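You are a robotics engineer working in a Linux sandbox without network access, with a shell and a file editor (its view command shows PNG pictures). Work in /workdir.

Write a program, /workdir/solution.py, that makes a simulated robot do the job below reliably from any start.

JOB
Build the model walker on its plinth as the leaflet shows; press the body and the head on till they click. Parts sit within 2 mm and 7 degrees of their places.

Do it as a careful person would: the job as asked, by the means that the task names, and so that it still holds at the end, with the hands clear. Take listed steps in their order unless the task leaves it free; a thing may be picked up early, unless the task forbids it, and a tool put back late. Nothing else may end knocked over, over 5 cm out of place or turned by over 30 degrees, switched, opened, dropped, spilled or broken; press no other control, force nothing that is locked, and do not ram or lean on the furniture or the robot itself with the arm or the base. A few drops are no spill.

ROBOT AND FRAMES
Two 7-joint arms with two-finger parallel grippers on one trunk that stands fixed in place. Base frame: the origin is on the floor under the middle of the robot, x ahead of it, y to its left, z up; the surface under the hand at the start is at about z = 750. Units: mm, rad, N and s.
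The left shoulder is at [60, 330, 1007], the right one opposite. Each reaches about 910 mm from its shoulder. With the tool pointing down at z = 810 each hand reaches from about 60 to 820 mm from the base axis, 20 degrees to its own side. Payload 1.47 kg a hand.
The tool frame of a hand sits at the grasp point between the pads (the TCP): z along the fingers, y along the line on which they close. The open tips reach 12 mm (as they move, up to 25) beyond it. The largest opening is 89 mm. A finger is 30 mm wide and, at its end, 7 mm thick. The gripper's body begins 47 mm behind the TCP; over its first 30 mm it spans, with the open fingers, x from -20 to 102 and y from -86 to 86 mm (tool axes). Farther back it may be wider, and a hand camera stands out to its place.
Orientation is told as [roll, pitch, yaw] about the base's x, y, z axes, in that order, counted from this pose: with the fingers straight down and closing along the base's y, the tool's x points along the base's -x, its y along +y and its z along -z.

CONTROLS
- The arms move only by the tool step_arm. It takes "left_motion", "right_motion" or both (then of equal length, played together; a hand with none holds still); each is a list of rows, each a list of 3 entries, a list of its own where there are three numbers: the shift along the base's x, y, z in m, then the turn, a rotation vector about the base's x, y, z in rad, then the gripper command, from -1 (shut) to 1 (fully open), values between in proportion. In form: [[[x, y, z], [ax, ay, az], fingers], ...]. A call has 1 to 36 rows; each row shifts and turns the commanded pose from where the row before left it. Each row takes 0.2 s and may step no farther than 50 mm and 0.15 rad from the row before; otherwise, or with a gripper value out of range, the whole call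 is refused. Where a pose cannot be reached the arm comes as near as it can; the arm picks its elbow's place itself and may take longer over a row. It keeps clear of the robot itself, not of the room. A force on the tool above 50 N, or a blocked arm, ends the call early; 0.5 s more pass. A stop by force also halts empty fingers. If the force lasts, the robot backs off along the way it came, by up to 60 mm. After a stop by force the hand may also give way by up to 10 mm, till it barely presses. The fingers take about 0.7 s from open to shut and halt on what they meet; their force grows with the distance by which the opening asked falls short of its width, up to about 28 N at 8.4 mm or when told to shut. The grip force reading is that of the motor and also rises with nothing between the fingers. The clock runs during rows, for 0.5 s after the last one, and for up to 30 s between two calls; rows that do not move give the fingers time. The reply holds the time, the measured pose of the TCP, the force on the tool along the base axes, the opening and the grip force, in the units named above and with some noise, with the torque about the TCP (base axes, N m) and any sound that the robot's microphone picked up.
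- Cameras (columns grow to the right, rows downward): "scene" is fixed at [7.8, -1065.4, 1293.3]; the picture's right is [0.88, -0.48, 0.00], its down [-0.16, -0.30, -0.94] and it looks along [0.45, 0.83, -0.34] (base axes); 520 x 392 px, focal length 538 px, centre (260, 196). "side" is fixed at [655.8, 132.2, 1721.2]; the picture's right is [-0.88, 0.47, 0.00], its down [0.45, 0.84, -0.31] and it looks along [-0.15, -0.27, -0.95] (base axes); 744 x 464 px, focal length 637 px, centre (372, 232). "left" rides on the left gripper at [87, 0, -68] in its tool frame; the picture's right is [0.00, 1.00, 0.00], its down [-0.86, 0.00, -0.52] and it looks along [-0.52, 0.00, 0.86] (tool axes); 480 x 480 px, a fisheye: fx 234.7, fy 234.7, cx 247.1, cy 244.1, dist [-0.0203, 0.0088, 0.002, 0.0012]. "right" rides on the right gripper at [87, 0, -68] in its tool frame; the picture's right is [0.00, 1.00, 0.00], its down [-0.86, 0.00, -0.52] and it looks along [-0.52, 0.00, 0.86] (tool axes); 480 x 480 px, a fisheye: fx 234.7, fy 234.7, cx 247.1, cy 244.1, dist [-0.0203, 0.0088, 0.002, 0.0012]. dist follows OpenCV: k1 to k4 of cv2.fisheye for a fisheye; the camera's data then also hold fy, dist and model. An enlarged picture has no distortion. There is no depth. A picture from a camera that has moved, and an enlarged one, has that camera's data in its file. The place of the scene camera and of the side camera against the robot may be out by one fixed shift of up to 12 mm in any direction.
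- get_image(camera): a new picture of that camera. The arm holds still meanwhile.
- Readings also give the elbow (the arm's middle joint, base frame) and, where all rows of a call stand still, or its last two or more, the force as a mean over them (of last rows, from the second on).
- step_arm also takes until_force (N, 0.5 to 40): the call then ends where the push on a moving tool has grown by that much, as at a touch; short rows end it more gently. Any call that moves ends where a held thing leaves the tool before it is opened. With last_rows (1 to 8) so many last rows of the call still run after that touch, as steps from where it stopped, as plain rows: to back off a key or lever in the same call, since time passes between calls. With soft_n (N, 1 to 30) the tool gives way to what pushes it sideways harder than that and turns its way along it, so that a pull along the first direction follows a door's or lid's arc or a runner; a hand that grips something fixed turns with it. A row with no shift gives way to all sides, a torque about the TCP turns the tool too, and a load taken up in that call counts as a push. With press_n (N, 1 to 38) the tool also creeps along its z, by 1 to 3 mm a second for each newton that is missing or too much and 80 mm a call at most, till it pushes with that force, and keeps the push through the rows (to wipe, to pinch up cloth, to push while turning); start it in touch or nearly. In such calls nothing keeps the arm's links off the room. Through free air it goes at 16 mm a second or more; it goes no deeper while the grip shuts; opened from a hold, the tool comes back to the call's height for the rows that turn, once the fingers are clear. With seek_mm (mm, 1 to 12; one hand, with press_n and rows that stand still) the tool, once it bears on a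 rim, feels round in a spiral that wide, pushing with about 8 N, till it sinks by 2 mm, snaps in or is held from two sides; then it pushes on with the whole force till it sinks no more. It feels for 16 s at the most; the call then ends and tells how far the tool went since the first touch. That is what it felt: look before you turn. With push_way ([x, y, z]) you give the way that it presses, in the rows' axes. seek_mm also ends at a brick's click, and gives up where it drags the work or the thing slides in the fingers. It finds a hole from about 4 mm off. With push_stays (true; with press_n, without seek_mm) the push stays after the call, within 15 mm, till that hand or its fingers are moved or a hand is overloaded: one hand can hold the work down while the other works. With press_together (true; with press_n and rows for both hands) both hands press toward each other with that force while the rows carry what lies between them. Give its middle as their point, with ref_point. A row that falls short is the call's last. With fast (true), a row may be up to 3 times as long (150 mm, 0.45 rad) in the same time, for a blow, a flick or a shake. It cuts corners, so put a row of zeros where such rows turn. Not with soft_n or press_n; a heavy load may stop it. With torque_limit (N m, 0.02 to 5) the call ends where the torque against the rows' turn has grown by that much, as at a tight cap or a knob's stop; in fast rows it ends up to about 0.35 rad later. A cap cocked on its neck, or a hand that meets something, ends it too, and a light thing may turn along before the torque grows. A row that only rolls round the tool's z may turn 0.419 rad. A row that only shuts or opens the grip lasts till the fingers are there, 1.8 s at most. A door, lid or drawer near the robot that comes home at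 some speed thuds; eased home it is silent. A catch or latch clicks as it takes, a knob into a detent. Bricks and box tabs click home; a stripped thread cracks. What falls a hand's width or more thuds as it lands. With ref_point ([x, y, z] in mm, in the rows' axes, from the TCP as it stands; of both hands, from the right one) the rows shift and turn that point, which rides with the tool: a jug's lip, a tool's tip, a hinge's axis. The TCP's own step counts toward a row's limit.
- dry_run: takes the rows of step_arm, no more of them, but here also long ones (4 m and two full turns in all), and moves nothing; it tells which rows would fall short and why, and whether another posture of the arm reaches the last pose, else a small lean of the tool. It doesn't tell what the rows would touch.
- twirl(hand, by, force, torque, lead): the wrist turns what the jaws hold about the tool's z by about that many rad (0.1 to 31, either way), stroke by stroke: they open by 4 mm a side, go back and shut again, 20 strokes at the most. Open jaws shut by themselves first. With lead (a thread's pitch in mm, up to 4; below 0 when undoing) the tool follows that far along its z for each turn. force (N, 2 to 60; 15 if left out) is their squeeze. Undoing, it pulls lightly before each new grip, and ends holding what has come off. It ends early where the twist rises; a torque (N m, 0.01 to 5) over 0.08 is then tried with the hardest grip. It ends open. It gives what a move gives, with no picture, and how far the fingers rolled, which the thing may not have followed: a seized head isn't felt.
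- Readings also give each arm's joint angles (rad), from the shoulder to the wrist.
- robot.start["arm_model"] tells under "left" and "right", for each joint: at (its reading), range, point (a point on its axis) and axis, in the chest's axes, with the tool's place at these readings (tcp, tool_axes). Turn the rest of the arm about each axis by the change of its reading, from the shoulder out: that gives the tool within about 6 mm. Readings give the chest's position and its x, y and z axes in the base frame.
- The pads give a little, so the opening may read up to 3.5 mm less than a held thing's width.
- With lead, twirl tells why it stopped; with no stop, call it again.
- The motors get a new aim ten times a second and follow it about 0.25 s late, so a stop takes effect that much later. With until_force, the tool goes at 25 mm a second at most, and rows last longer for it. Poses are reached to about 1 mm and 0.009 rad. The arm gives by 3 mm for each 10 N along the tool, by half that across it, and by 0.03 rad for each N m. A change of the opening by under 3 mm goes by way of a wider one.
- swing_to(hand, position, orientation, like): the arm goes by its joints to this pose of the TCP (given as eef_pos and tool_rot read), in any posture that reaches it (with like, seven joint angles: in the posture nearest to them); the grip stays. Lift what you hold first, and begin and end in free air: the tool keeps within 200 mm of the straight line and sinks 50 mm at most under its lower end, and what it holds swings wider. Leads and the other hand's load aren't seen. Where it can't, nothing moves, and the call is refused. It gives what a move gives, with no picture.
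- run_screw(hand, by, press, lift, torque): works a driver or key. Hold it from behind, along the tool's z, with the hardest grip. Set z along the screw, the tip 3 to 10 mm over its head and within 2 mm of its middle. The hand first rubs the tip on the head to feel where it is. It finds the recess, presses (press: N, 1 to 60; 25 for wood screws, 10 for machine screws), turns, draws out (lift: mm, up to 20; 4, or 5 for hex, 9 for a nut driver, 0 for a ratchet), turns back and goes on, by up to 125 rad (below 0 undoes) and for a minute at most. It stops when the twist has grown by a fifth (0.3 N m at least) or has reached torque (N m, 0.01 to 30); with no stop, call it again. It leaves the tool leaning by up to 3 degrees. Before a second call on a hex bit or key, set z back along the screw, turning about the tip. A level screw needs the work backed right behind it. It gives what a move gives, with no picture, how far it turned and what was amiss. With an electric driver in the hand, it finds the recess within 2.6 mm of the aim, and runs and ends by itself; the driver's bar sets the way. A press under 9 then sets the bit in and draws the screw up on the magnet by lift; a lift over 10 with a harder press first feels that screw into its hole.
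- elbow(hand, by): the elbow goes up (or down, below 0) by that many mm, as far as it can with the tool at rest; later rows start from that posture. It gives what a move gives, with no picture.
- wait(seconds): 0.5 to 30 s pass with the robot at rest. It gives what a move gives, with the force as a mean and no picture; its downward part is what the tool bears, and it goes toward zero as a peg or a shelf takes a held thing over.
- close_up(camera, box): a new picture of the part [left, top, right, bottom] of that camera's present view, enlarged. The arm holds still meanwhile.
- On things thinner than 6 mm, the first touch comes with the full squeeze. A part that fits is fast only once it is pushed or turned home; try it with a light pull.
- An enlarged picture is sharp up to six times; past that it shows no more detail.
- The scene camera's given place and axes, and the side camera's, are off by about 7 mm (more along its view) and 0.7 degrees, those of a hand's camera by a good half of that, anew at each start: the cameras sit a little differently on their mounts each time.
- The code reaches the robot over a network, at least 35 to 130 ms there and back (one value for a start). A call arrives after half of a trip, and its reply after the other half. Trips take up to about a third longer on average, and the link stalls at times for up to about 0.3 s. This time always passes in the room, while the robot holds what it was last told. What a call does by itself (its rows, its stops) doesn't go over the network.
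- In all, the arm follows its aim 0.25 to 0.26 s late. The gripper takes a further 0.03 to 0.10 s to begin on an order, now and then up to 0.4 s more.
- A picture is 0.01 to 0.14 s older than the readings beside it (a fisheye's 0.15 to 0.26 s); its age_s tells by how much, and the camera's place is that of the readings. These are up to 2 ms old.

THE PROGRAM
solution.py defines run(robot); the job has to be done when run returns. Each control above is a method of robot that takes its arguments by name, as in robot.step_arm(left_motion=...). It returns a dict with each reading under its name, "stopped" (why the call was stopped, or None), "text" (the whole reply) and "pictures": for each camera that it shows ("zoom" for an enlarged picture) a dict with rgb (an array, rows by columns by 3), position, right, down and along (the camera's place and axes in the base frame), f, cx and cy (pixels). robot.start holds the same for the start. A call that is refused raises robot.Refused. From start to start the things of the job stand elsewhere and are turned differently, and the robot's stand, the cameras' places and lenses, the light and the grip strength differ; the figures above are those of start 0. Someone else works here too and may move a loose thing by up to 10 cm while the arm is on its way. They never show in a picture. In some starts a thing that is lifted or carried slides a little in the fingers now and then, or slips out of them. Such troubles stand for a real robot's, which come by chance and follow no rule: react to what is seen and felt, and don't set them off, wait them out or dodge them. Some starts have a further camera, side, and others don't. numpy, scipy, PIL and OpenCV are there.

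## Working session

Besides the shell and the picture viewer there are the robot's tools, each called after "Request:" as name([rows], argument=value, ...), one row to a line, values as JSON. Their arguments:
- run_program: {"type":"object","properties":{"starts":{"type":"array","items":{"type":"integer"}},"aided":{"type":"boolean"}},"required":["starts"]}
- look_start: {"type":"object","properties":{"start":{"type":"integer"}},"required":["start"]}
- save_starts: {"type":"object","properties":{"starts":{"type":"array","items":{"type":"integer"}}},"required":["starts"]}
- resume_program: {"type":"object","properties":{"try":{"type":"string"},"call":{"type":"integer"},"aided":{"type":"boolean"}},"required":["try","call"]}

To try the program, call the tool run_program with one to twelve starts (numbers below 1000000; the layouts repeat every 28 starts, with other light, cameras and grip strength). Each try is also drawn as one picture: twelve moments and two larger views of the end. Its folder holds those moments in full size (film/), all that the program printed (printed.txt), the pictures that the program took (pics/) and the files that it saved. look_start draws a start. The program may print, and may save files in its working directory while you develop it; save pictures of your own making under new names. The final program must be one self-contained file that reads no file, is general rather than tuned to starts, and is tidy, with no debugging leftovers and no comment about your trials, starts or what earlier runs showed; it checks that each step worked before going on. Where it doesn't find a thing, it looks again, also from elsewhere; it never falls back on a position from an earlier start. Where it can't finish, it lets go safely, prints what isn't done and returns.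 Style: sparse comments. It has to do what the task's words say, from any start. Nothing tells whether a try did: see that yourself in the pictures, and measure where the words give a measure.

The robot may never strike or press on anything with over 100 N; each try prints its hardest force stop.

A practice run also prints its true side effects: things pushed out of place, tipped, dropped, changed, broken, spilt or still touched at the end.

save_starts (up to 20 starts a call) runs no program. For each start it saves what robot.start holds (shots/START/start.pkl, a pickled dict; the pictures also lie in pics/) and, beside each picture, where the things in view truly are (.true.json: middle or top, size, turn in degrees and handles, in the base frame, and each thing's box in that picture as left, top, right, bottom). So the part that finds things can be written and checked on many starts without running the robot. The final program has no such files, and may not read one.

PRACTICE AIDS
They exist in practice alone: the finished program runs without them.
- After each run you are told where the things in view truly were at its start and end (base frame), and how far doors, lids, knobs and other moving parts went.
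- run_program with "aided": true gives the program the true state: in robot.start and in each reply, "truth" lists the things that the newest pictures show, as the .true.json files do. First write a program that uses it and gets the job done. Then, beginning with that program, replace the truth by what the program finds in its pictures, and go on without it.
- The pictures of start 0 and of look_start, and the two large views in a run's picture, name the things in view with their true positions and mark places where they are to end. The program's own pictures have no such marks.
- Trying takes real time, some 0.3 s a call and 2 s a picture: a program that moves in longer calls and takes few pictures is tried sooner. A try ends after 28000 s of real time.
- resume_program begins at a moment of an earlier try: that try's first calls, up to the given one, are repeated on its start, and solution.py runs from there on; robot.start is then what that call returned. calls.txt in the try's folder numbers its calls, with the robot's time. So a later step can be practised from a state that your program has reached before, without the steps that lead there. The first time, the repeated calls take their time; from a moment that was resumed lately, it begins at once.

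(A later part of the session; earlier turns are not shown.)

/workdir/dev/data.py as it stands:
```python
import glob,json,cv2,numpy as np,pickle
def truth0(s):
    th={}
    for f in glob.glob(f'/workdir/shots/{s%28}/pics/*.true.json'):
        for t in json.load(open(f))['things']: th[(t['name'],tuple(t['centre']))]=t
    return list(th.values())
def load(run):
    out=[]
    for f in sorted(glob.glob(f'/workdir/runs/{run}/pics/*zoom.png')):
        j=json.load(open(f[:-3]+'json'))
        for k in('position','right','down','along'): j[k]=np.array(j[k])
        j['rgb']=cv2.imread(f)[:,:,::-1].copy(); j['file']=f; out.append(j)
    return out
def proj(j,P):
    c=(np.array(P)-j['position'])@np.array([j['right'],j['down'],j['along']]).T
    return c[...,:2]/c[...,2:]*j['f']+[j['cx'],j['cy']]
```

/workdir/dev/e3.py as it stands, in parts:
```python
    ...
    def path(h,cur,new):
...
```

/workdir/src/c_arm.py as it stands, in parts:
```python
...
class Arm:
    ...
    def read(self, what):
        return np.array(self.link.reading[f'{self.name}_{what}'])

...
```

```bash
cd /workdir; cat dev/brief.sh; cat dev/show.py; cat dev/t_track.py; cat dev/mlib.py | head -60; ls runs/023_start62; ls runs/023_start62/pics | head -20; df -h . | tail -1
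```

```text
#!/bin/bash
# brief.sh RUN [from to]: log without the routine lines
awk -v a=${2:-0} -v b=${3:-99999} '$1>=a && $1<=b' /workdir/runs/$1/log.txt | grep -v "step \[" | sed -E 's/ +/ /g; s/ v \[([0-9, ]*)\] [0-9.]+s/ v\1/' | cut -c1-${W:-150}
"""show.py RUN fitnumbers... -> /tmp/v.png overlays of logged fits (v12 = plain view 12)"""
exec(open('/workdir/dev/ds.py').read())
class Logged:
    def __init__(s,d):
        s.d=d if '/' in d else '/workdir/runs/'+d; D=pickle.load(open(s.d+'/dev.pkl','rb')); s.meta,s.fits=D['views'],D['fits']
        s.F=[f for f in sorted(glob.glob(s.d+'/pics/*.png'),key=lambda f:int(os.path.basename(f).split('_')[0])) if '/000_' not in f and ('zoom' in f or 'left' in f or 'right' in f)]
        assert len(s.F)==len(s.meta),(len(s.F),len(s.meta))
        class R: start=pickle.load(open('/workdir/shots/0/start.pkl','rb')); Refused=ValueError
        s.link=Link(R); s.eyes={h:Eye(Arm(s.link,h)) for h in('left','right')}
    def view(s,n):
        m=s.meta[n]; v=View(s.eyes[m['hand']],readpic(s.F[n]),m['tool'],m['opening']); v.truth=m['truth']; v.n=n; return v
    def fit(s,i):
        f=s.fits[i]
        for h,(a,b,c,d) in f['eyes'].items(): e=s.eyes[h]; e.error,e.zoom,e.doubt,e.balance=a,b,c,d
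        for k in [f['kind']]+(f['arg'] if isinstance(f['arg'],list) else []):
            if k and k not in SHAPES: stage([0]+[int(c) for c in k[6:]])
        return f,[s.view(n) for n in f['views']],[Thing(k,T) for k,T in f['others']]
if __name__=='__main__':
    L=Logged(sys.argv[1]); ims=[]; S=int(os.environ.get('S',300))
    for a in sys.argv[2:]:
        if a[0]=='v': im=cv2.resize(L.view(int(a[1:])).rgb[:,:,::-1],(S,S),interpolation=cv2.INTER_AREA); cv2.putText(im,a,(2,12),0,.4,(255,0,255),1); ims.append(im); continue
        f,V,O=L.fit(int(a))
        for v in V[:3]: ims.append(overlay(v,SHAPES[f['kind']],f['T'],S,O,'#%s %s v%d'%(a,f['kind'],v.n),1.25))
    n=1500//S
    while len(ims)>n and len(ims)%n: ims.append(np.zeros_like(ims[0]))
    cv2.imwrite('/tmp/v.png',np.vstack([np.hstack(ims[i:i+n]) for i in range(0,len(ims),n)]))
"""replays logged tracks (positives) and displaced ones (negatives)"""
exec(open('/workdir/dev/show.py').read().split("if __name__")[0])
rng=np.random.default_rng(0); R=[]
for d in sys.argv[1:]:
    L=Logged(d)
    for i,f in enumerate(L.fits):
        if f['name']!='track': continue
        f,V,O=L.fit(i); sh=SHAPES[f['kind']]; a=(f['slack'],) if f['slack'] else ()
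        t=track(Thing(f['kind'],f['T0']),V,O,*a)
        c=[x for x in V[0].truth if NAME.get(x['name'])==t.kind]; err=min([np.linalg.norm(t.centre-x['centre']) for x in c]+[99])
        R.append((d,i,t.kind,len(V),t.agreement,t.area,err,0))
        if i%4==0:
            T=shifted(f['T0'],np.r_[unit(rng.normal(size=2)),0]*rng.uniform(15,45)); t=track(Thing(f['kind'],T),V,O,*a)
            R.append((d,i,t.kind,len(V),t.agreement,t.area,min([np.linalg.norm(t.centre-x['centre']) for x in c]+[99]),1))
pickle.dump(R,open('/tmp/tr_%s.pkl'%sys.argv[1],'wb'))
# mechanical test with truth poses
import sys; sys.path.insert(0,'/workdir/dev')
from data import truth0
NAME={'display plinth':'plinth','walker leg':'leg','walker hip block':'hip','walker body':'body','engine pack':'engine','claw arm':'claw','drill arm':'drill','walker head':'head'}
DOWN=np.diag([-1.,1,-1])
class H:
    def __init__(s,r,h): s.r=r; s.h=h; s.last=r.start; s.g=1.; s.cmd=s.meas()
    def meas(s): return pose(s.last[s.h+'_eef_pos'],Rotation.from_euler('xyz',s.last[s.h+'_tool_rot']).as_matrix()@DOWN)
    def swing(s,T):
        s.last=s.r.swing_to(hand=s.h,position=T[:3,3].tolist(),orientation=Rotation.from_matrix(T[:3,:3]@DOWN).as_euler('xyz').tolist()); s.cmd=T
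    def line(s,T,step=20,still=2,tag=None,**k):
        d=T[:3,3]-s.cmd[:3,3]; w=rotvec(T[:3,:3]@s.cmd[:3,:3].T); n=int(max(1,np.ceil(np.linalg.norm(d)/step),np.ceil(np.linalg.norm(w)/.14)))
        s.last=s.r.step_arm(**{s.h+'_motion':[[(d/n/1000).tolist(),(w/n).tolist(),s.g]]*n+[[[0,0,0],[0,0,0],s.g]]*still},**k)
        s.cmd=s.meas() if s.last['stopped'] else T
        if tag: print(tag,np.round(s.meas()[:3,3]-T[:3,3],1),s.last['stopped'],s.last[s.h+'_wrist_force'],s.last[s.h+'_opening'],[l for l in s.last['text'].split('\n') if 'sound' in l.lower() or 'click' in l.lower()])
    def grip(s,w):
        s.g=w/44.5-1; s.last=s.r.step_arm(**{s.h+'_motion':[[[0,0,0],[0,0,0],s.g]]})
def tposes(st):
    out={}
    for t in truth0(st):
        n=NAME.get(t['name'])
        if n:
            R=rot(Z*np.radians(t['yaw'])); c=np.array(t['centre']); p=c-R@SHAPES[n].centre; p[2]=t['foot_top_z'][0]
            out.setdefault(n,[]).append(pose(p,R))
    return out
def ext(w): return -30.5+math.sqrt(55**2-(w/2-9.5)**2)
def tr(robot,names):
    r=robot.get_image(camera='scene')
    for t in r['truth'] if isinstance(r['truth'],list) else r['truth']['things']:
        if NAME.get(t['name']) in names: print('   T',t['name'],t['centre'],t['yaw'],t['tilt'],t['foot_top_z'])
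calls.txt
dev.pkl
film
film.png
log.txt
pics
printed.txt
solution.py
000_left.json
000_left.png
000_right.json
000_right.png
000_scene.json
000_scene.png
000_side.json
000_side.png
005_left.json
005_left.png
006_right.json
006_right.png
007_zoom.json
007_zoom.png
008_zoom.json
008_zoom.png
009_zoom.json
009_zoom.png
010_zoom.json
010_zoom.png
/dev/vda        252G  3.1G   79G   4% /
```

```bash
cd /workdir; dev/brief.sh 023_start63 430 490 | cut -c1-200
```

```text
 431 c281 check_seat 
 431 c282 #80 track body [420 52 872] ag 86/87 moved 1.6/0.4 err [0.4 1.7 -0.8] yaw -0.2 tilt 0.1/0 v101
 431 c283 #81 track engine [408 26 877] ag 72/78 moved 1.8/0.2 err [-0.8 0.6 -0.4] yaw -0.2 tilt 0.3/0 v102
 431 c283 => [-0.1 0.2 1.0] 0.2 deg
 431 c283 attach 6 claw
 431 c283 grasp left claw w24.0 slant 0 tip [-12 -0 22] flaw 0.68
 443 c287 #82 track claw [510 -31 783] ag 85/75 moved 1.5/0.5 err [-0.7 -1.6 -0.6] yaw -0.1 tilt 0.5/0 v103
 448 c290 => True op 24.0
 453 c294 #83 track claw [464 45 945] ag 64/70 moved 4.4/1.1 err [-2.0 -0.9 -1.2] yaw 0.6 tilt 1.4/0 v104
 453 c295 #84 track body [419 50 872] ag 88/88 moved 2.4/0.2 err [-1.1 -0.3 -0.6] yaw -0.2 tilt 0.1/0 v105
 460 c300 #85 track claw [465 43 863] ag 72/70 moved 0.2/0.2 err [-2.6 -0.4 -1.4] yaw 0.5 tilt 0.2/2 v106
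 460 c301 #86 track body [418 50 872] ag 73/66 moved 0.7/0.2 err [-1.6 -0.3 -1.1] yaw -0.0 tilt 0.1/0 v107
 460 c302 #87 track plinth12345 [420 50 825] ag 64/83 moved 1.6/0.4 v108
 462 c303 push_home [-15.1 0.0 -0.0]
 467 c306 #88 track claw [454 48 862] ag 62/76 moved 0.9/0.6 err [-1.3 -0.6 -1.0] yaw 0.5 tilt 1.1/2 v109
 467 c307 #89 track body [420 49 873] ag 45/81 DOUBT moved 0.4/0.1 err [-1.7 -0.7 -1.0] yaw -0.3 tilt 0.6/0 v110
 467 c308 #90 track plinth12345 [420 50 825] ag 68/79 moved 0.4/0.4 v111
 467 c308 => True [-1.7 0.1 -0.8]
 472 c311 check_seat 
 472 c312 #91 track body [418 50 872] ag 87/91 moved 2.8/0.8 err [-1.8 -0.6 -1.2] yaw -0.2 tilt 0.1/0 v112
 472 c313 #92 track claw [445 42 863] ag -17/13 DOUBT moved 10.2/8.1 err [-36.2 4.9 83.0] yaw 172.5 tilt 5.3/105 v113
 472 c313 TROUBLE the claw is not seen on the model
 472 c313 survey 
 481 c321 review 
 481 c321 #93 track plinth [420 51 766] ag 43/73 DOUBT moved 1.0/0.8 err [-0.9 0.3 0.3] yaw -0.3 tilt 0.4/0 v116, 117
 481 c321 #94 track leg [435 49 802] ag 79/69 moved 0.8/0.5 err [-0.7 -0.8 0.6] yaw -0.2 tilt 0.2/0 v116, 117
 481 c321 #95 track leg [408 62 802] ag 82/76 moved 0.8/0.8 err [-0.8 -1.2 0.8] yaw 0.1 tilt 0.4/0 v116, 117
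 481 c321 #96 track hip [420 53 841] ag 60/64 moved 0.6/1.5 err [-0.9 -1.4 0.3] yaw -0.1 tilt 1.2/0 v116, 117
 481 c321 #97 track body [419 50 873] ag 80/78 moved 0.6/1.2 err [-1.3 -1.3 -0.4] yaw -0.2 tilt 0.1/0 v116, 117
 481 c321 #98 track engine [407 25 876] ag 60/80 moved 1.3/1.8 err [-1.2 -1.0 0.4] yaw -0.2 tilt 1.7/1 v116, 117
 481 c321 #99 track claw [434 53 871] ag -80/12 DOUBT moved 18.4/8.1 err [-46.5 16.2 91.2] yaw 174.6 tilt 6.8/105 v116, 117
 481 c321 => True 1:[0.3 0.7 -0.2] 0.5 deg 2:[0.2 0.8 -0.0] 0.8 deg 3:[0.2 0.2 -0.5] 1.5 deg 4:[-0.5 0.1 -0.3] 1.2 deg 5:[0.2 -1.2 0.3] 1.8 deg
 481 c323 #100 recog claw [480 36 779] ag 77/66 riv [438] err [-0.7 -0.6 -0.6] yaw 0.4 tilt 105.1/105 v118, 119
 481 c323 => missing [] built [0, 1, 2, 3, 4, 5]
 481 c323 attach 6 claw
 481 c323 grasp right claw w24.0 slant 45 tip [10 -0 24] flaw 1.63
```

```bash
cd /workdir; awk '$1>=455 && $1<=473' runs/023_start63/log.txt | cut -c1-190; sed -n 303,314p runs/023_start63/calls.txt | cut -c1-300; S=370 python dev/show.py 023_start63 85 88 89 91 v106 v109 v112 v113
```

```text
  460 c300    #85 track claw [465 43 863] ag 72/70  moved 0.2/0.2 err [-2.6 -0.4 -1.4] yaw 0.5 tilt 0.2/2 v [106] 0.1s
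  460 c301    #86 track body [418 50 872] ag 73/66  moved 0.7/0.2 err [-1.6 -0.3 -1.1] yaw -0.0 tilt 0.1/0 v [107] 0.2s
  460 c302    #87 track plinth12345 [420 50 825] ag 64/83  moved 1.6/0.4  v [108] 0.3s
  462 c303    push_home [-15.1 0.0 -0.0]
  466 c304      step [-15.4 7.3 0.2] uf 3.5 -> [465.2 30.3 881.7] F [-0.3 -0.2 -1.4] op 24.0  
  467 c306      #88 track claw [454 48 862] ag 62/76  moved 0.9/0.6 err [-1.3 -0.6 -1.0] yaw 0.5 tilt 1.1/2 v [109] 0.1s
  467 c307      #89 track body [420 49 873] ag 45/81 DOUBT moved 0.4/0.1 err [-1.7 -0.7 -1.0] yaw -0.3 tilt 0.6/0 v [110] 0.2s
  467 c308      #90 track plinth12345 [420 50 825] ag 68/79  moved 0.4/0.4  v [111] 0.3s
  467 c308      => True [-1.7 0.1 -0.8]
  472 c311    check_seat 
  472 c312      #91 track body [418 50 872] ag 87/91  moved 2.8/0.8 err [-1.8 -0.6 -1.2] yaw -0.2 tilt 0.1/0 v [112] 0.1s
  472 c313      #92 track claw [445 42 863] ag -17/13 DOUBT moved 10.2/8.1 err [-36.2 4.9 83.0] yaw 172.5 tilt 5.3/105 v [113] 0.6s
  472 c313      TROUBLE the claw is not seen on the model
  472 c313  survey 
303 461.8 s step_arm
304 465.5 s step_arm
305 467.3 s step_arm
306 467.4 s close_up
307 467.5 s close_up
308 467.8 s close_up
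309 469.1 s step_arm
310 470.8 s step_arm
311 472.4 s step_arm
312 472.4 s close_up
313 472.6 s close_up
314 475.7 s swing_to
```

View /tmp/v.png

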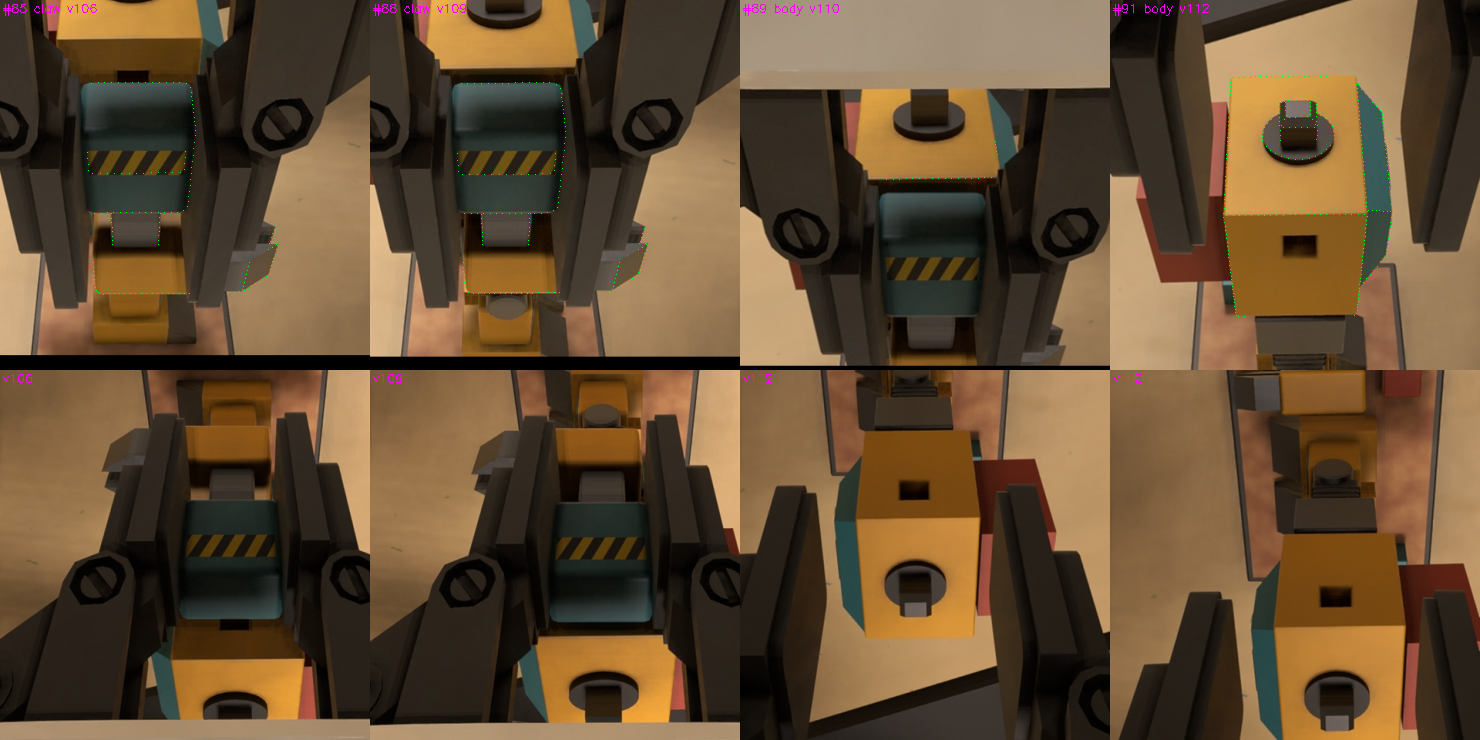

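```bash
cd /workdir; cat > dev/t_ins.py <<'EOF'
"""true state round each arm insertion"""
import sys,re,pickle,numpy as np,glob,os
for d in sys.argv[1:]:
    d='/workdir/runs/'+d
    if not os.path.exists(d+'/dev.pkl'): continue
    V=pickle.load(open(d+'/dev.pkl','rb'))['views']; L=open(d+'/log.txt').read().split('\n'); kind=None
    def tr(n,name):
        c=[x for x in V[n]['truth'] if x['name']==name]; return c[0] if c else None
    for i,l in enumerate(L):
        m=re.search(r'attach \d (\w+)',l)
        if m: kind=m.group(1)
        if 'push_home' in l and kind in('claw','drill'):
            vs=lambda lines:[int(x) for l in lines for x in re.findall(r' v \[(\d+)',l)]
            pre=vs(L[i-4:i])[-1]; j=next(j for j in range(i,len(L)) if '=>' in L[j]); mid=vs(L[i:j]); post=vs(L[j:j+5])
            if not mid or not post: continue
            whole='plinth' in L[i-1]
            b0,b1,b2=(tr(n,'walker body') for n in(pre,mid[0],post[0])); a1,a2=(tr(n,kind+' arm') for n in(mid[0],post[1] if len(post)>1 else post[0]))
            if None in (b0,b1,b2,a1,a2): print(d[-11:],kind,'?'); continue
            y=np.radians(b0['yaw']); s=1 if kind=='claw' else -1; w=s*np.array([np.cos(y),np.sin(y),0])
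            f=lambda a,b:(np.array(a['centre'])-b['centre'])@w
            print(d[-11:],kind,'whole' if whole else 'own  ','body moved held %.1f after %.1f | arm short vs body held %.1f vs rest %.1f after %.1f tilt %d'%(f(b1,b0),f(b2,b0),-28.6-f(a1,b1),-28.6-f(a1,b2),-28.6-f(a2,b2),a2['tilt']),L[j].split('=>')[1],'STOP' if 'force' in L[i+1] or 'touch' in L[i+1] else '')
EOF
python dev/t_ins.py $(ls runs | grep -E "^02[0-3]|^019")
```

```text
019_start34 claw own   body moved held 10.0 after 0.0 | arm short vs body held 9.0 vs rest -1.0 after 121.8 tilt 0  True 1:[-0.3 -0.3 -0.2] 0.5 deg 2:[-0.1 -0.4 -0.3] 0.5 deg 3:[0.0 0.0 0.0] 0.0 deg 4:[0.2 0.3 -0.8] 0.3 deg 5:[-0.1 0.2 0.4] 2.0 deg STOP
019_start35 claw own   body moved held 0.5 after -1.3 | arm short vs body held -0.7 vs rest -2.5 after 59.6 tilt 0  True 1:[-0.1 0.5 -0.3] 0.3 deg 2:[-0.1 0.4 -0.1] 0.7 deg 3:[0.0 0.0 0.0] 0.0 deg 4:[-0.2 0.5 -0.6] 0.3 deg 5:[0.0 0.0 0.0] 0.0 deg 
019_start35 claw own   body moved held 2.7 after 0.4 | arm short vs body held 0.2 vs rest -2.1 after 60.0 tilt 0  True 1:[-0.2 0.3 -0.3] 0.6 deg 2:[-0.2 0.4 -0.1] 0.7 deg 3:[0.0 0.0 0.0] 0.0 deg 4:[-0.5 0.5 -0.6] 1.1 deg 5:[0.0 0.0 0.0] 0.0 deg 
019_start35 claw own   body moved held 1.3 after 0.9 | arm short vs body held 0.8 vs rest 0.4 after 57.8 tilt 0  True 1:[-0.2 0.4 -0.4] 0.5 deg 2:[-0.2 0.5 -0.2] 0.7 deg 3:[0.0 0.0 0.0] 0.0 deg 4:[0.3 0.2 -0.5] 0.7 deg 5:[0.0 0.0 0.0] 0.0 deg 
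019_start35 claw own   body moved held 1.3 after 0.0 | arm short vs body held 0.6 vs rest -0.7 after 11.8 tilt 1  False [-1.7 -0.2 -0.0] 
019_start35 claw own   body moved held 2.2 after 0.0 | arm short vs body held 0.2 vs rest -2.1 after 47.1 tilt 117  True [-0.1 -0.1 0.7] 
021_start29 claw own   body moved held 0.0 after 0.0 | arm short vs body held 2.0 vs rest 2.0 after 1.0 tilt 5  True [-2.6 0.9 -0.4] 
021_start29 drill own   body moved held 1.3 after 1.3 | arm short vs body held 1.2 vs rest 1.2 after 1.5 tilt 5  True [3.1 0.0 0.2] 
021_start30 claw own   body moved held 0.7 after -0.3 | arm short vs body held -0.1 vs rest -1.1 after 0.8 tilt 5  True [-2.6 0.7 0.2] 
021_start30 drill own   body moved held -0.3 after -0.3 | arm short vs body held 0.4 vs rest 0.4 after 2.0 tilt 5  True [-0.4 -0.0 -0.0] 
022_start56 claw own   body moved held 0.0 after 0.0 | arm short vs body held 1.3 vs rest 1.3 after 1.0 tilt 3  True [-2.5 0.3 -0.4] 
022_start56 drill whole body moved held -1.0 after 0.0 | arm short vs body held 1.2 vs rest 2.2 after 1.0 tilt 4  True [1.2 -1.0 -1.2] 
022_start59 claw own   body moved held -0.1 after 0.0 | arm short vs body held 3.9 vs rest 4.0 after 3.0 tilt 8  True [-2.9 0.0 -0.9] 
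022_start59 drill own   body moved held 0.0 after 0.0 | arm short vs body held 1.8 vs rest 1.8 after 1.8 tilt 5  True [2.1 0.5 0.2] 
022_start59 claw own   body moved held 0.0 after 0.0 | arm short vs body held 2.0 vs rest 2.0 after 1.0 tilt 5  True [-3.3 -0.5 -0.5] 
023_start62 claw own   body moved held -2.0 after 1.0 | arm short vs body held 0.9 vs rest 3.9 after 3.0 tilt 7  True [-2.1 -0.2 -0.7] 
023_start62 drill own   body moved held 0.0 after 1.0 | arm short vs body held 1.7 vs rest 2.6 after -191.9 tilt 0  True 1:[-0.1 -0.3 -0.2] 0.3 deg 2:[-0.0 -0.5 -0.2] 0.5 deg 3:[-0.4 -0.0 0.1] 1.0 deg 4:[-0.9 -0.3 -0.6] 0.9 deg 5:[-0.5 0.1 0.2] 1.8 deg 6:[-1.1 0.1 -0.9] 4.4 deg 
023_start62 drill own   body moved held 5.0 after 0.0 | arm short vs body held 9.9 vs rest 4.9 after 11.9 tilt 0  False [8.1 -0.1 -0.7] STOP
023_start62 drill own   body moved held 5.0 after -1.0 | arm short vs body held 8.9 vs rest 2.9 after 8.9 tilt 1  False [8.0 1.1 -0.3] STOP
023_start62 drill own   body moved held 1.0 after 1.0 | arm short vs body held 0.9 vs rest 0.9 after 1.9 tilt 5  True [0.1 0.0 -0.1] 
023_start63 claw whole body moved held -1.8 after 0.4 | arm short vs body held 1.7 vs rest 4.0 after 32.6 tilt 105  True [-1.7 0.1 -0.8] 
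023_start63 claw own   body moved held 0.9 after 0.0 | arm short vs body held 1.3 vs rest 0.4 after 1.7 tilt 5  True [-1.5 0.5 -0.3] 
023_start63 drill own   body moved held 0.0 after 0.0 | arm short vs body held 1.9 vs rest 1.9 after 1.0 tilt 5  True [2.3 0.7 0.3] 
023_start64 claw own   body moved held 0.0 after 0.0 | arm short vs body held -0.0 vs rest -0.0 after 1.0 tilt 5  True [-1.1 -0.2 -0.7] 
023_start64 drill own   body moved held 1.0 after 0.0 | arm short vs body held 1.3 vs rest 0.3 after 0.3 tilt 3  True [1.6 0.1 -0.3] 
023_start66 claw own   body moved held -0.9 after -0.9 | arm short vs body held 1.3 vs rest 1.3 after 0.4 tilt 4  True [-2.1 -0.2 -0.3] STOP
023_start66 drill own   body moved held -0.4 after 0.0 | arm short vs body held 2.3 vs rest 2.7 after 1.4 tilt 5  True [2.6 0.3 -0.4] STOP
023_start67 claw own   body moved held 0.0 after 0.0 | arm short vs body held 1.1 vs rest 1.1 after 1.1 tilt 5  True [-0.9 1.0 -0.1] 
023_start67 drill own   body moved held -0.3 after -0.3 | arm short vs body held 0.5 vs rest 0.5 after 0.5 tilt 3  True [1.1 0.4 0.1] 
```

```bash
cd /workdir; grep -h -B1 -E "track plinth[0-9]" runs/02[1-3]*/log.txt | grep -v "^--" | sed -E 's/ +/ /g; s/ yaw.*//; s/ v \[.*//' | paste - - | cut -c1-190
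```

```text
 203 c133 #32 track leg [425 -64 802] ag 74/68 moved 1.3/0.7 err [1.1 0.4 0.5]	 203 c134 #33 track plinth12 [441 -64 793] ag 78/85 moved 1.6/0.2
 208 c140 #36 track leg [425 -64 801] ag 71/76 moved 0.4/0.5 err [0.9 0.1 0.5]	 208 c141 #37 track plinth12 [441 -64 793] ag 78/86 moved 0.4/0.1
 217 c147 #39 track leg [425 -64 802] ag 57/81 DOUBT moved 0.6/0.2 err [1.4 -0.4 0.8]	 217 c148 #40 track plinth123 [441 -64 804] ag 82/85 moved 0.2/0.3
 239 c161 #44 track hip [440 -62 841] ag 0/0 DOUBT moved 0.0/0.0 err [0.2 -0.3 -0.2]	 239 c162 #45 track plinth123 [441 -63 805] ag 71/82 moved 1.7/0.2
 245 c168 #47 track hip [441 -61 843] ag 0/0 DOUBT moved 0.0/0.0 err [0.8 0.9 2.3]	 245 c169 #48 track plinth123 [441 -63 805] ag 72/83 moved 0.3/0.1
 256 c176 #49 track hip [441 -61 843] ag 0/0 DOUBT moved 0.0/0.0 err [0.8 0.6 2.3]	 256 c177 #50 track plinth1234 [441 -63 826] ag 69/87 moved 0.4/0.2
 280 c196 #56 track body [441 -63 872] ag 59/67 DOUBT moved 0.2/0.2 err [0.2 2.0 -0.6]	 280 c197 #57 track plinth1234 [441 -63 825] ag 68/73 moved 1.3/0.1
 258 c170 #44 track hip [574 20 851] ag 55/83 DOUBT moved 1.0/3.8 err [-0.1 0.6 0.9]	 258 c171 #45 track plinth1234 [572 20 834] ag 82/83 moved 1.1/0.2
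 800 c501 #144 track body [570 20 883] ag 42/69 DOUBT moved 2.3/0.8 err [-1.1 -0.5 1.0]	 800 c502 #145 track plinth1234578 [570 20 842] ag 64/66 moved 1.5/0.8
 318 c173 #52 track hip [562 67 850] ag 77/56 moved 1.2/6.3 err [-0.4 0.0 0.3]	 318 c174 #53 track plinth123 [560 67 814] ag 86/74 moved 1.2/0.3
 325 c180 #55 track hip [562 67 851] ag 66/72 moved 0.6/0.8 err [0.4 -0.4 1.3]	 325 c181 #56 track plinth123 [560 67 814] ag 85/76 moved 0.2/0.0
 338 c188 #57 track hip [563 66 849] ag -13/64 DOUBT moved 2.9/0.2 err [0.8 -1.0 -0.8]	 338 c189 #58 track plinth1234 [560 67 835] ag 85/77 moved 0.4/0.1
 369 c207 #64 track body [561 67 883] ag 70/74 moved 0.5/0.1 err [0.6 -0.8 0.6]	 369 c208 #65 track plinth1234 [561 67 835] ag 83/80 moved 0.3/0.2
 441 c257 #79 track body [560 67 883] ag 29/66 DOUBT moved 0.8/1.1 err [-0.4 -1.1 1.0]	 441 c258 #80 track plinth123456 [561 67 836] ag 74/75 moved 0.9/0.1
 449 c264 #82 track body [560 67 884] ag 69/77 moved 0.4/0.6 err [-0.0 -0.7 2.0]	 449 c265 #83 track plinth123456 [561 67 836] ag 79/81 moved 0.3/0.1
 461 c273 #85 track body [560 68 884] ag 48/70 DOUBT moved 0.3/0.3 err [0.0 -1.1 2.2]	 461 c274 #86 track plinth123456 [561 67 836] ag 75/77 moved 0.6/0.4
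 248 c156 #41 track hip [441 -147 840] ag 55/66 DOUBT moved 1.5/4.7 err [0.3 0.5 -1.0]	 248 c157 #42 track plinth123 [441 -148 804] ag 83/83 moved 0.5/0.4
 250 c160 #44 track hip [441 -146 841] ag 67/63 moved 1.3/2.1 err [-0.0 0.9 0.2]	 250 c161 #45 track plinth123 [441 -149 804] ag 83/84 moved 0.2/0.0
 262 c170 #46 track hip [440 -146 841] ag -1/71 DOUBT moved 2.1/0.1 err [-0.5 1.0 -0.4]	 262 c171 #47 track plinth1234 [441 -148 825] ag 86/82 moved 0.5/0.3
 291 c190 #53 track body [441 -148 873] ag 73/74 moved 0.1/0.2 err [-0.4 1.6 -0.4]	 291 c191 #54 track plinth1234 [441 -148 825] ag 80/80 moved 0.3/0.1
 1538 c898 #255 track body [441 -149 873] ag 51/75 DOUBT moved 0.6/0.2 err [-1.2 0.7 -0.2]	 1538 c899 #256 track plinth1234578 [441 -149 832] ag 73/77 moved 0.9/0.1
 397 c225 #87 track hip [499 -91 850] ag 63/68 moved 0.3/0.4 err [0.2 0.3 0.3]	 397 c226 #88 track plinth123 [501 -91 813] ag 81/72 moved 1.0/0.3
 414 c237 #89 track hip [499 -90 847] ag 28/42 DOUBT moved 3.8/2.9 err [0.0 0.1 -2.7]	 414 c238 #90 track plinth1234 [501 -91 834] ag 79/68 moved 0.5/0.3
 441 c256 #96 track body [503 -91 882] ag 65/80 moved 0.2/0.2 err [0.7 -1.2 -0.4]	 441 c257 #97 track plinth1234 [502 -91 834] ag 85/84 moved 1.2/0.1
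 453 c263 #98 track body [503 -91 882] ag -37/74 DOUBT moved 0.9/0.5 err [1.0 -1.3 -0.4]	 453 c264 #99 track plinth12345 [502 -91 834] ag 81/75 moved 0.3/0.2
 1049 c647 #262 track body [501 -91 881] ag -3/59 DOUBT moved 0.8/0.4 err [-0.5 -1.3 -0.6]	 1049 c648 #263 track plinth12345678 [501 -91 841] ag 78/59 moved 0.2/0.1
 248 c152 #37 track leg [408 63 800] ag 46/70 DOUBT moved 1.6/0.3 err [-0.7 1.3 -0.6]	 248 c153 #38 track plinth12 [420 52 793] ag 86/84 moved 1.4/0.1
 254 c159 #41 track leg [408 63 801] ag 59/76 DOUBT moved 1.0/0.5 err [-0.5 1.4 -0.3]	 254 c160 #42 track plinth12 [420 52 792] ag 84/85 moved 0.1/0.1
 266 c169 #44 track leg [409 63 800] ag 41/72 DOUBT moved 1.0/0.8 err [-0.5 0.9 -0.5]	 266 c170 #45 track plinth123 [420 52 803] ag 78/83 moved 0.3/0.0
 373 c238 #66 track hip [421 54 841] ag 63/70 moved 1.7/0.4 err [-0.6 1.2 -0.2]	 373 c239 #67 track plinth123 [420 52 804] ag 80/82 moved 0.9/0.2
 379 c245 #69 track hip [422 54 841] ag 26/83 DOUBT moved 1.0/0.7 err [-0.4 1.2 -0.2]	 379 c246 #70 track plinth123 [421 52 804] ag 79/82 moved 0.3/0.0
 389 c253 #71 track hip [422 54 840] ag -14/76 DOUBT moved 1.5/0.1 err [0.0 0.6 -0.6]	 389 c254 #72 track plinth1234 [421 51 825] ag 83/79 moved 0.6/0.4
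 417 c272 #78 track body [421 52 872] ag 80/78 moved 0.5/0.2 err [-0.1 1.7 -0.9]	 417 c273 #79 track plinth1234 [421 52 825] ag 75/83 moved 0.3/0.1
 460 c301 #86 track body [418 50 872] ag 73/66 moved 0.7/0.2 err [-1.6 -0.3 -1.1]	 460 c302 #87 track plinth12345 [420 50 825] ag 64/83 moved 1.6/0.4
 467 c307 #89 track body [420 49 873] ag 45/81 DOUBT moved 0.4/0.1 err [-1.7 -0.7 -1.0]	 467 c308 #90 track plinth12345 [420 50 825] ag 68/79 moved 0.4/0.4
 267 c153 #45 track leg [398 21 800] ag 83/88 moved 0.2/0.1 err [0.9 0.2 -0.6]	 267 c154 #46 track plinth123 [391 6 804] ag 83/85 moved 1.5/0.2
 292 c173 #52 track hip [393 7 841] ag 79/77 moved 0.5/0.6 err [0.5 -0.2 -0.1]	 292 c174 #53 track plinth123 [391 7 803] ag 79/80 moved 0.9/0.1
 302 c181 #54 track hip [393 7 840] ag 54/68 DOUBT moved 1.4/0.6 err [0.1 -0.4 -0.8]	 302 c182 #55 track plinth1234 [392 7 824] ag 82/78 moved 0.6/0.5
 526 c317 #95 track body [391 6 872] ag 75/77 moved 0.6/0.1 err [1.1 -0.6 -0.7]	 526 c318 #96 track plinth1234 [391 6 825] ag 79/83 moved 0.6/0.3
 263 c169 #45 track hip [430 164 840] ag 70/82 moved 0.3/0.1 err [0.0 -0.1 -0.7]	 263 c170 #46 track plinth123 [428 164 803] ag 84/84 moved 0.6/0.4
 280 c181 #47 track hip [430 164 839] ag 0/71 DOUBT moved 2.6/0.2 err [-0.2 -0.5 -2.4]	 280 c182 #48 track plinth1234 [428 165 824] ag 89/81 moved 0.6/0.1
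 265 c153 #45 track leg [536 83 810] ag 82/77 moved 0.5/0.5 err [-1.1 -0.6 -0.1]	 265 c154 #46 track plinth123 [523 93 813] ag 82/77 moved 0.7/0.2
 286 c166 #50 track hip [523 91 851] ag 74/62 moved 0.5/3.4 err [-1.1 -0.3 0.5]	 286 c167 #51 track plinth123 [523 93 814] ag 82/78 moved 0.7/0.1
 291 c173 #53 track hip [523 91 849] ag 43/66 DOUBT moved 2.7/7.0 err [-1.1 -0.1 -0.7]	 291 c174 #54 track plinth123 [523 92 814] ag 80/79 moved 0.3/0.0
 304 c182 #55 track hip [523 90 850] ag 12/75 DOUBT moved 2.1/0.1 err [-2.1 -0.6 -0.2]	 304 c183 #56 track plinth1234 [523 93 835] ag 85/77 moved 0.3/0.0
 327 c199 #62 track body [524 93 882] ag 68/74 moved 0.5/0.2 err [-0.6 -0.9 0.0]	 327 c200 #63 track plinth1234 [524 93 835] ag 84/82 moved 0.9/0.1
```

```bash
cd /workdir; grep -n -E "TROUBLE" runs/023_start62/log.txt | cut -c1-140; grep -E "v \[(147|200|249)\]" runs/023_start62/log.txt | cut -c1-170; grep -E "track head" runs/023_start62/log.txt | cut -c1-150
```

```text
91:  293 c164      TROUBLE the body is not where it was
202:  547 c332      TROUBLE the drill is not seen in the fingers
266:  707 c424    TROUBLE the drill is not seen in the fingers
327:  833 c508    TROUBLE the drill is not seen in the fingers
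421: 1049 c649      TROUBLE the head is not seen on the model
  547 c332      #118 track drill [487 -121 873] ag 36/50 DOUBT moved 1.5/1.1 err [-0.4 -0.5 -0.5] yaw -0.3 tilt 1.1/0 v [147] 0.5s
  547 c332      #119 recog drill [486 -126 863] ag 51/38 DOUBT riv [12] err [-1.1 -5.4 -9.7] yaw -5.1 tilt 8.5/0 v [147] 0.8s
  707 c424    #163 track drill [486 -130 871] ag 45/61 DOUBT moved 0.5/1.1 err [0.3 -0.3 0.1] yaw 0.5 tilt 0.1/0 v [200] 0.3s
  707 c424    #164 recog drill [482 -146 867] ag 52/20 DOUBT riv [] err [-3.6 -15.7 -4.0] yaw -2.0 tilt 30.9/0 v [200] 0.7s
  833 c508    #206 track drill [486 -129 871] ag 34/49 DOUBT moved 0.3/1.3 err [0.4 -0.7 0.1] yaw 0.7 tilt 0.3/1 v [249] 0.4s
  833 c508    #207 recog drill [486 -140 870] ag 36/24 DOUBT riv [50] err [0.2 -12.5 -0.8] yaw 0.0 tilt 32.2/1 v [249] 0.7s
  575 c351      #128 track head [498 -93 902] ag -15/28 DOUBT moved 9.4/6.3 err [-84.8 261.0 133.2] yaw -3.1 tilt 6.1/0 v [152, 151] 1.3s
  730 c441      #173 track head [498 -93 902] ag -13/27 DOUBT moved 9.4/6.0 err [-84.9 261.3 133.1] yaw -3.3 tilt 5.9/0 v [205, 204] 0.7s
  857 c527      #216 track head [498 -94 902] ag -12/28 DOUBT moved 9.4/6.0 err [-84.7 260.4 132.9] yaw -3.5 tilt 5.8/0 v [254, 253] 0.8s
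 1018 c623      #257 track head [581 -354 769] ag 88/75  moved 1.2/0.2 err [-0.7 -0.4 -0.3] yaw -0.4 tilt 0.3/0 v [307] 0.0s
 1029 c630    #258 track head [498 -93 938] ag 81/82  moved 3.3/1.1 err [-1.9 -1.0 -1.6] yaw -0.1 tilt 0.9/1 v [308] 0.1s
 1034 c636    #260 track head [501 -92 925] ag 78/83  moved 0.8/0.3 err [-1.4 -0.8 -1.0] yaw 0.0 tilt 0.5/0 v [310] 0.1s
 1049 c649      #264 track head [500 -91 910] ag -3/64 DOUBT moved 2.3/0.6 err [-1.8 -1.1 -1.4] yaw 0.1 tilt 0.5/1 v [314] 0.4s
 1058 c657      #273 track head [501 -91 911] ag 86/64  moved 0.4/1.1 err [-0.6 -1.3 0.0] yaw -0.1 tilt 0.9/1 v [318, 317] 0.2s
 1081 c664      #282 track head [501 -90 911] ag 83/66  moved 0.3/0.5 err [-0.6 -0.2 -0.4] yaw 0.1 tilt 0.3/1 v [319, 320, 321] 0.2s
```

```bash
cd /workdir; S=370 python dev/show.py 023_start62 118 163 264 98 v147 v200 v314 v0 v1 v2 v3 v313; python - <<'EOF'
import pickle,glob
for d in sorted(glob.glob('/workdir/runs/02[1-3]*')):
    try: F=pickle.load(open(d+'/dev.pkl','rb'))['fits']
    except Exception: continue
    e={}
    for f in F: e.update(f['eyes'])
    print(d[-11:],{h:[round(float(x),2) for x in v[3]] for h,v in e.items()})
EOF
```

```text
021_start29 {'right': [1.02, 1.01, 0.94], 'left': [1.21, 1.18, 1.14]}
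021_start30 {'left': [1.14, 1.16, 1.24], 'right': [0.92, 0.89, 0.89]}
022_start56 {'left': [1.03, 1.05, 1.12], 'right': [0.99, 0.96, 0.96]}
022_start59 {'right': [0.9, 0.84, 0.79], 'left': [0.83, 0.84, 0.82]}
023_start60 {'right': [0.97, 0.96, 0.95], 'left': [0.92, 0.92, 0.94]}
023_start62 {'left': [0.85, 0.83, 0.83], 'right': [0.8, 0.78, 0.79]}
023_start63 {'right': [0.98, 1.01, 1.05], 'left': [0.94, 1.0, 1.05]}
023_start64 {'right': [0.87, 0.9, 0.88], 'left': [1.0, 1.02, 1.02]}
023_start66 {'left': [1.02, 1.03, 1.05], 'right': [0.9, 0.87, 0.85]}
023_start67 {'left': [1.01, 1.0, 0.95], 'right': [0.97, 0.94, 0.86]}
```

View /tmp/v.png

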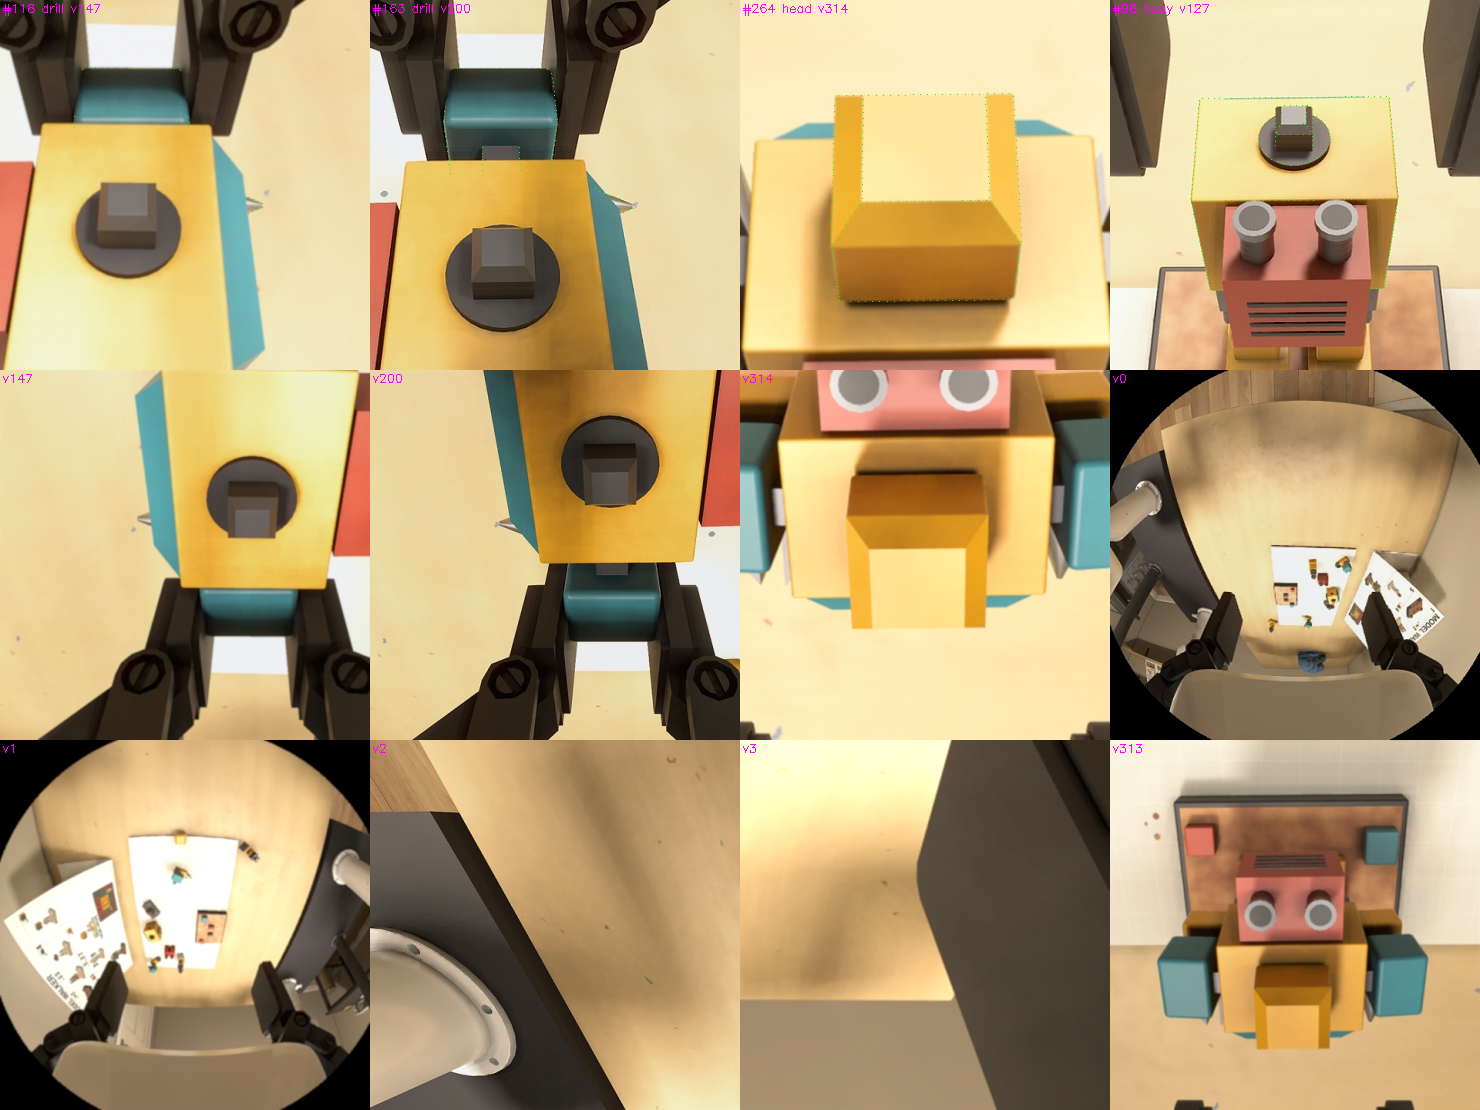

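```bash
cd /workdir; awk '($1>=685 && $1<=715) || ($1>=815 && $1<=835)|| ($1>=935 && $1<=965)' runs/023_start62/log.txt | sed -E 's/ +/ /g' | cut -c1-170; grep -E "v \[101\]" runs/023_start67/log.txt | cut -c1-170
```

```text
 687 c405 #157 track drill [486 -135 955] ag 81/87 moved 1.7/0.5 err [1.1 -0.6 -0.3] yaw 0.7 tilt 0.1/0 v [194] 0.1s
 687 c406 #158 track body [502 -91 881] ag 94/86 moved 1.8/1.3 err [1.5 -1.3 -1.2] yaw 0.2 tilt 1.3/0 v [195] 0.2s
 693 c411 #159 track drill [487 -138 871] ag 59/74 DOUBT moved 0.4/0.2 err [0.7 -0.5 0.3] yaw 0.1 tilt 1.1/1 v [196] 0.1s
 693 c412 #160 track body [503 -91 882] ag 90/86 moved 1.2/1.0 err [1.7 -0.8 -0.2] yaw 0.2 tilt 0.3/0 v [197] 0.2s
 698 c416 push_home [15.2 0.0 -0.9]
 701 c417 step [0.5 17.2 -0.1] uf 3.5 -> [499.2 -144.2 892.9] F [-0.1 -1.7 1.5] op 24.0 stopped in row 11 (left hand): the force on the tool changed 
 703 c418 step [-0.3 8.7 -1.5] uf 3.5 -> [498.4 -142.4 893.0] F [0.2 -1.1 2.2] op 24.0 stopped in row 5 (left hand): the force on the tool changed 
 704 c419 step [0.5 6.9 -1.6] uf 3.5 -> [498.1 -141.7 892.9] F [0.3 -2.0 3.6] op 24.0 stopped in row 5 (left hand): the force on the tool changed 
 705 c421 #161 track drill [486 -124 872] ag 68/67 moved 0.4/1.6 err [0.2 -0.7 0.3] yaw 1.2 tilt 1.0/0 v [198] 0.1s
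 705 c422 #162 track body [503 -87 883] ag 90/93 moved 4.4/0.2 err [0.8 -1.6 0.0] yaw 0.1 tilt 0.4/0 v [199] 0.1s
 705 c422 => False [8.1 -0.1 -0.7]
 705 c422 withdraw 
 707 c424 #163 track drill [486 -130 871] ag 45/61 DOUBT moved 0.5/1.1 err [0.3 -0.3 0.1] yaw 0.5 tilt 0.1/0 v [200] 0.3s
 707 c424 #164 recog drill [482 -146 867] ag 52/20 DOUBT riv [] err [-3.6 -15.7 -4.0] yaw -2.0 tilt 30.9/0 v [200] 0.7s
 707 c424 TROUBLE the drill is not seen in the fingers
 707 c424 withdraw 
 713 c426 put_away 
 713 c427 #165 track drill [488 -130 955] ag 82/88 moved 0.2/1.5 err [0.6 -0.5 0.0] yaw 0.0 tilt 0.0/0 v [201] 0.1s
 815 c491 #200 track drill [487 -137 954] ag 78/86 moved 1.4/0.5 err [0.5 -1.0 -0.5] yaw 0.6 tilt 0.5/1 v [243] 0.1s
 815 c492 #201 track body [502 -91 881] ag 92/85 moved 1.7/1.1 err [1.5 -1.1 -1.2] yaw 0.2 tilt 1.1/0 v [244] 0.1s
 822 c497 #202 track drill [486 -136 873] ag 57/67 DOUBT moved 1.0/0.3 err [0.5 -0.5 -0.4] yaw -0.0 tilt 1.0/1 v [245] 0.1s
 822 c498 #203 track body [503 -91 882] ag 89/85 moved 1.0/0.7 err [1.6 -1.1 -0.2] yaw 0.2 tilt 0.3/0 v [246] 0.1s
 825 c501 push_home [14.8 -0.0 -0.5]
 828 c502 step [0.5 16.5 -0.1] uf 3.5 -> [498.2 -140.0 892.7] F [-0.5 -0.9 1.4] op 23.6 stopped in row 13 (left hand): the force on the tool changed 
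 830 c503 step [0.9 5.9 -1.8] uf 3.5 -> [499.4 -139.2 892.6] F [-0.1 -1.5 1.9] op 23.6 stopped in row 5 (left hand): the force on the tool changed 
 831 c505 #204 track drill [487 -123 872] ag 61/64 moved 0.7/2.1 err [0.4 -0.5 -0.6] yaw 1.3 tilt 1.3/1 v [247] 0.1s
 831 c506 #205 track body [503 -86 883] ag 90/92 moved 5.6/0.2 err [1.2 -0.6 0.0] yaw 0.3 tilt 0.5/0 v [248] 0.2s
 831 c506 => False [8.0 1.1 -0.3]
 831 c506 withdraw 
 833 c508 #206 track drill [486 -129 871] ag 34/49 DOUBT moved 0.3/1.3 err [0.4 -0.7 0.1] yaw 0.7 tilt 0.3/1 v [249] 0.4s
 833 c508 #207 recog drill [486 -140 870] ag 36/24 DOUBT riv [50] err [0.2 -12.5 -0.8] yaw 0.0 tilt 32.2/1 v [249] 0.7s
 833 c508 TROUBLE the drill is not seen in the fingers
 833 c508 withdraw 
 944 c572 #243 track drill [356 -198 773] ag 79/80 moved 2.9/0.3 err [-0.3 -0.4 -2.2] yaw 0.1 tilt 0.4/0 v [293] 0.1s
 948 c574 step [-0.9 -0.5 -37.3] uf 5 -> [363.8 -220.2 793.1] F [0.7 0.5 -0.3] op 33.6 
 949 c575 => True op 23.7
 954 c579 #244 track drill [487 -136 957] ag 78/87 moved 3.6/0.6 err [0.7 -1.1 -0.6] yaw 0.6 tilt 0.6/1 v [294] 0.1s
 954 c580 #245 track body [503 -92 881] ag 92/86 moved 1.5/1.2 err [0.8 -1.0 -0.9] yaw 0.3 tilt 1.2/0 v [295] 0.1s
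 960 c585 #246 track drill [486 -137 872] ag 60/70 moved 0.3/0.4 err [0.2 -1.3 -0.2] yaw 0.0 tilt 1.2/1 v [296] 0.1s
 960 c586 #247 track body [503 -92 882] ag 88/87 moved 0.8/0.8 err [0.8 -0.8 -0.1] yaw 0.3 tilt 0.4/0 v [297] 0.2s
  435 c266      #86 track drill [522 -82 829] ag 55/50 DOUBT moved 6.3/4.6 err [1.8 3.2 -5.7] yaw -0.1 tilt 83.5/89 v [101] 0.4s
  435 c266      #87 recog drill [522 -82 829] ag 56/48 DOUBT riv [] err [1.9 3.3 -6.2] yaw -0.1 tilt 83.5/89 v [101] 0.7s
```

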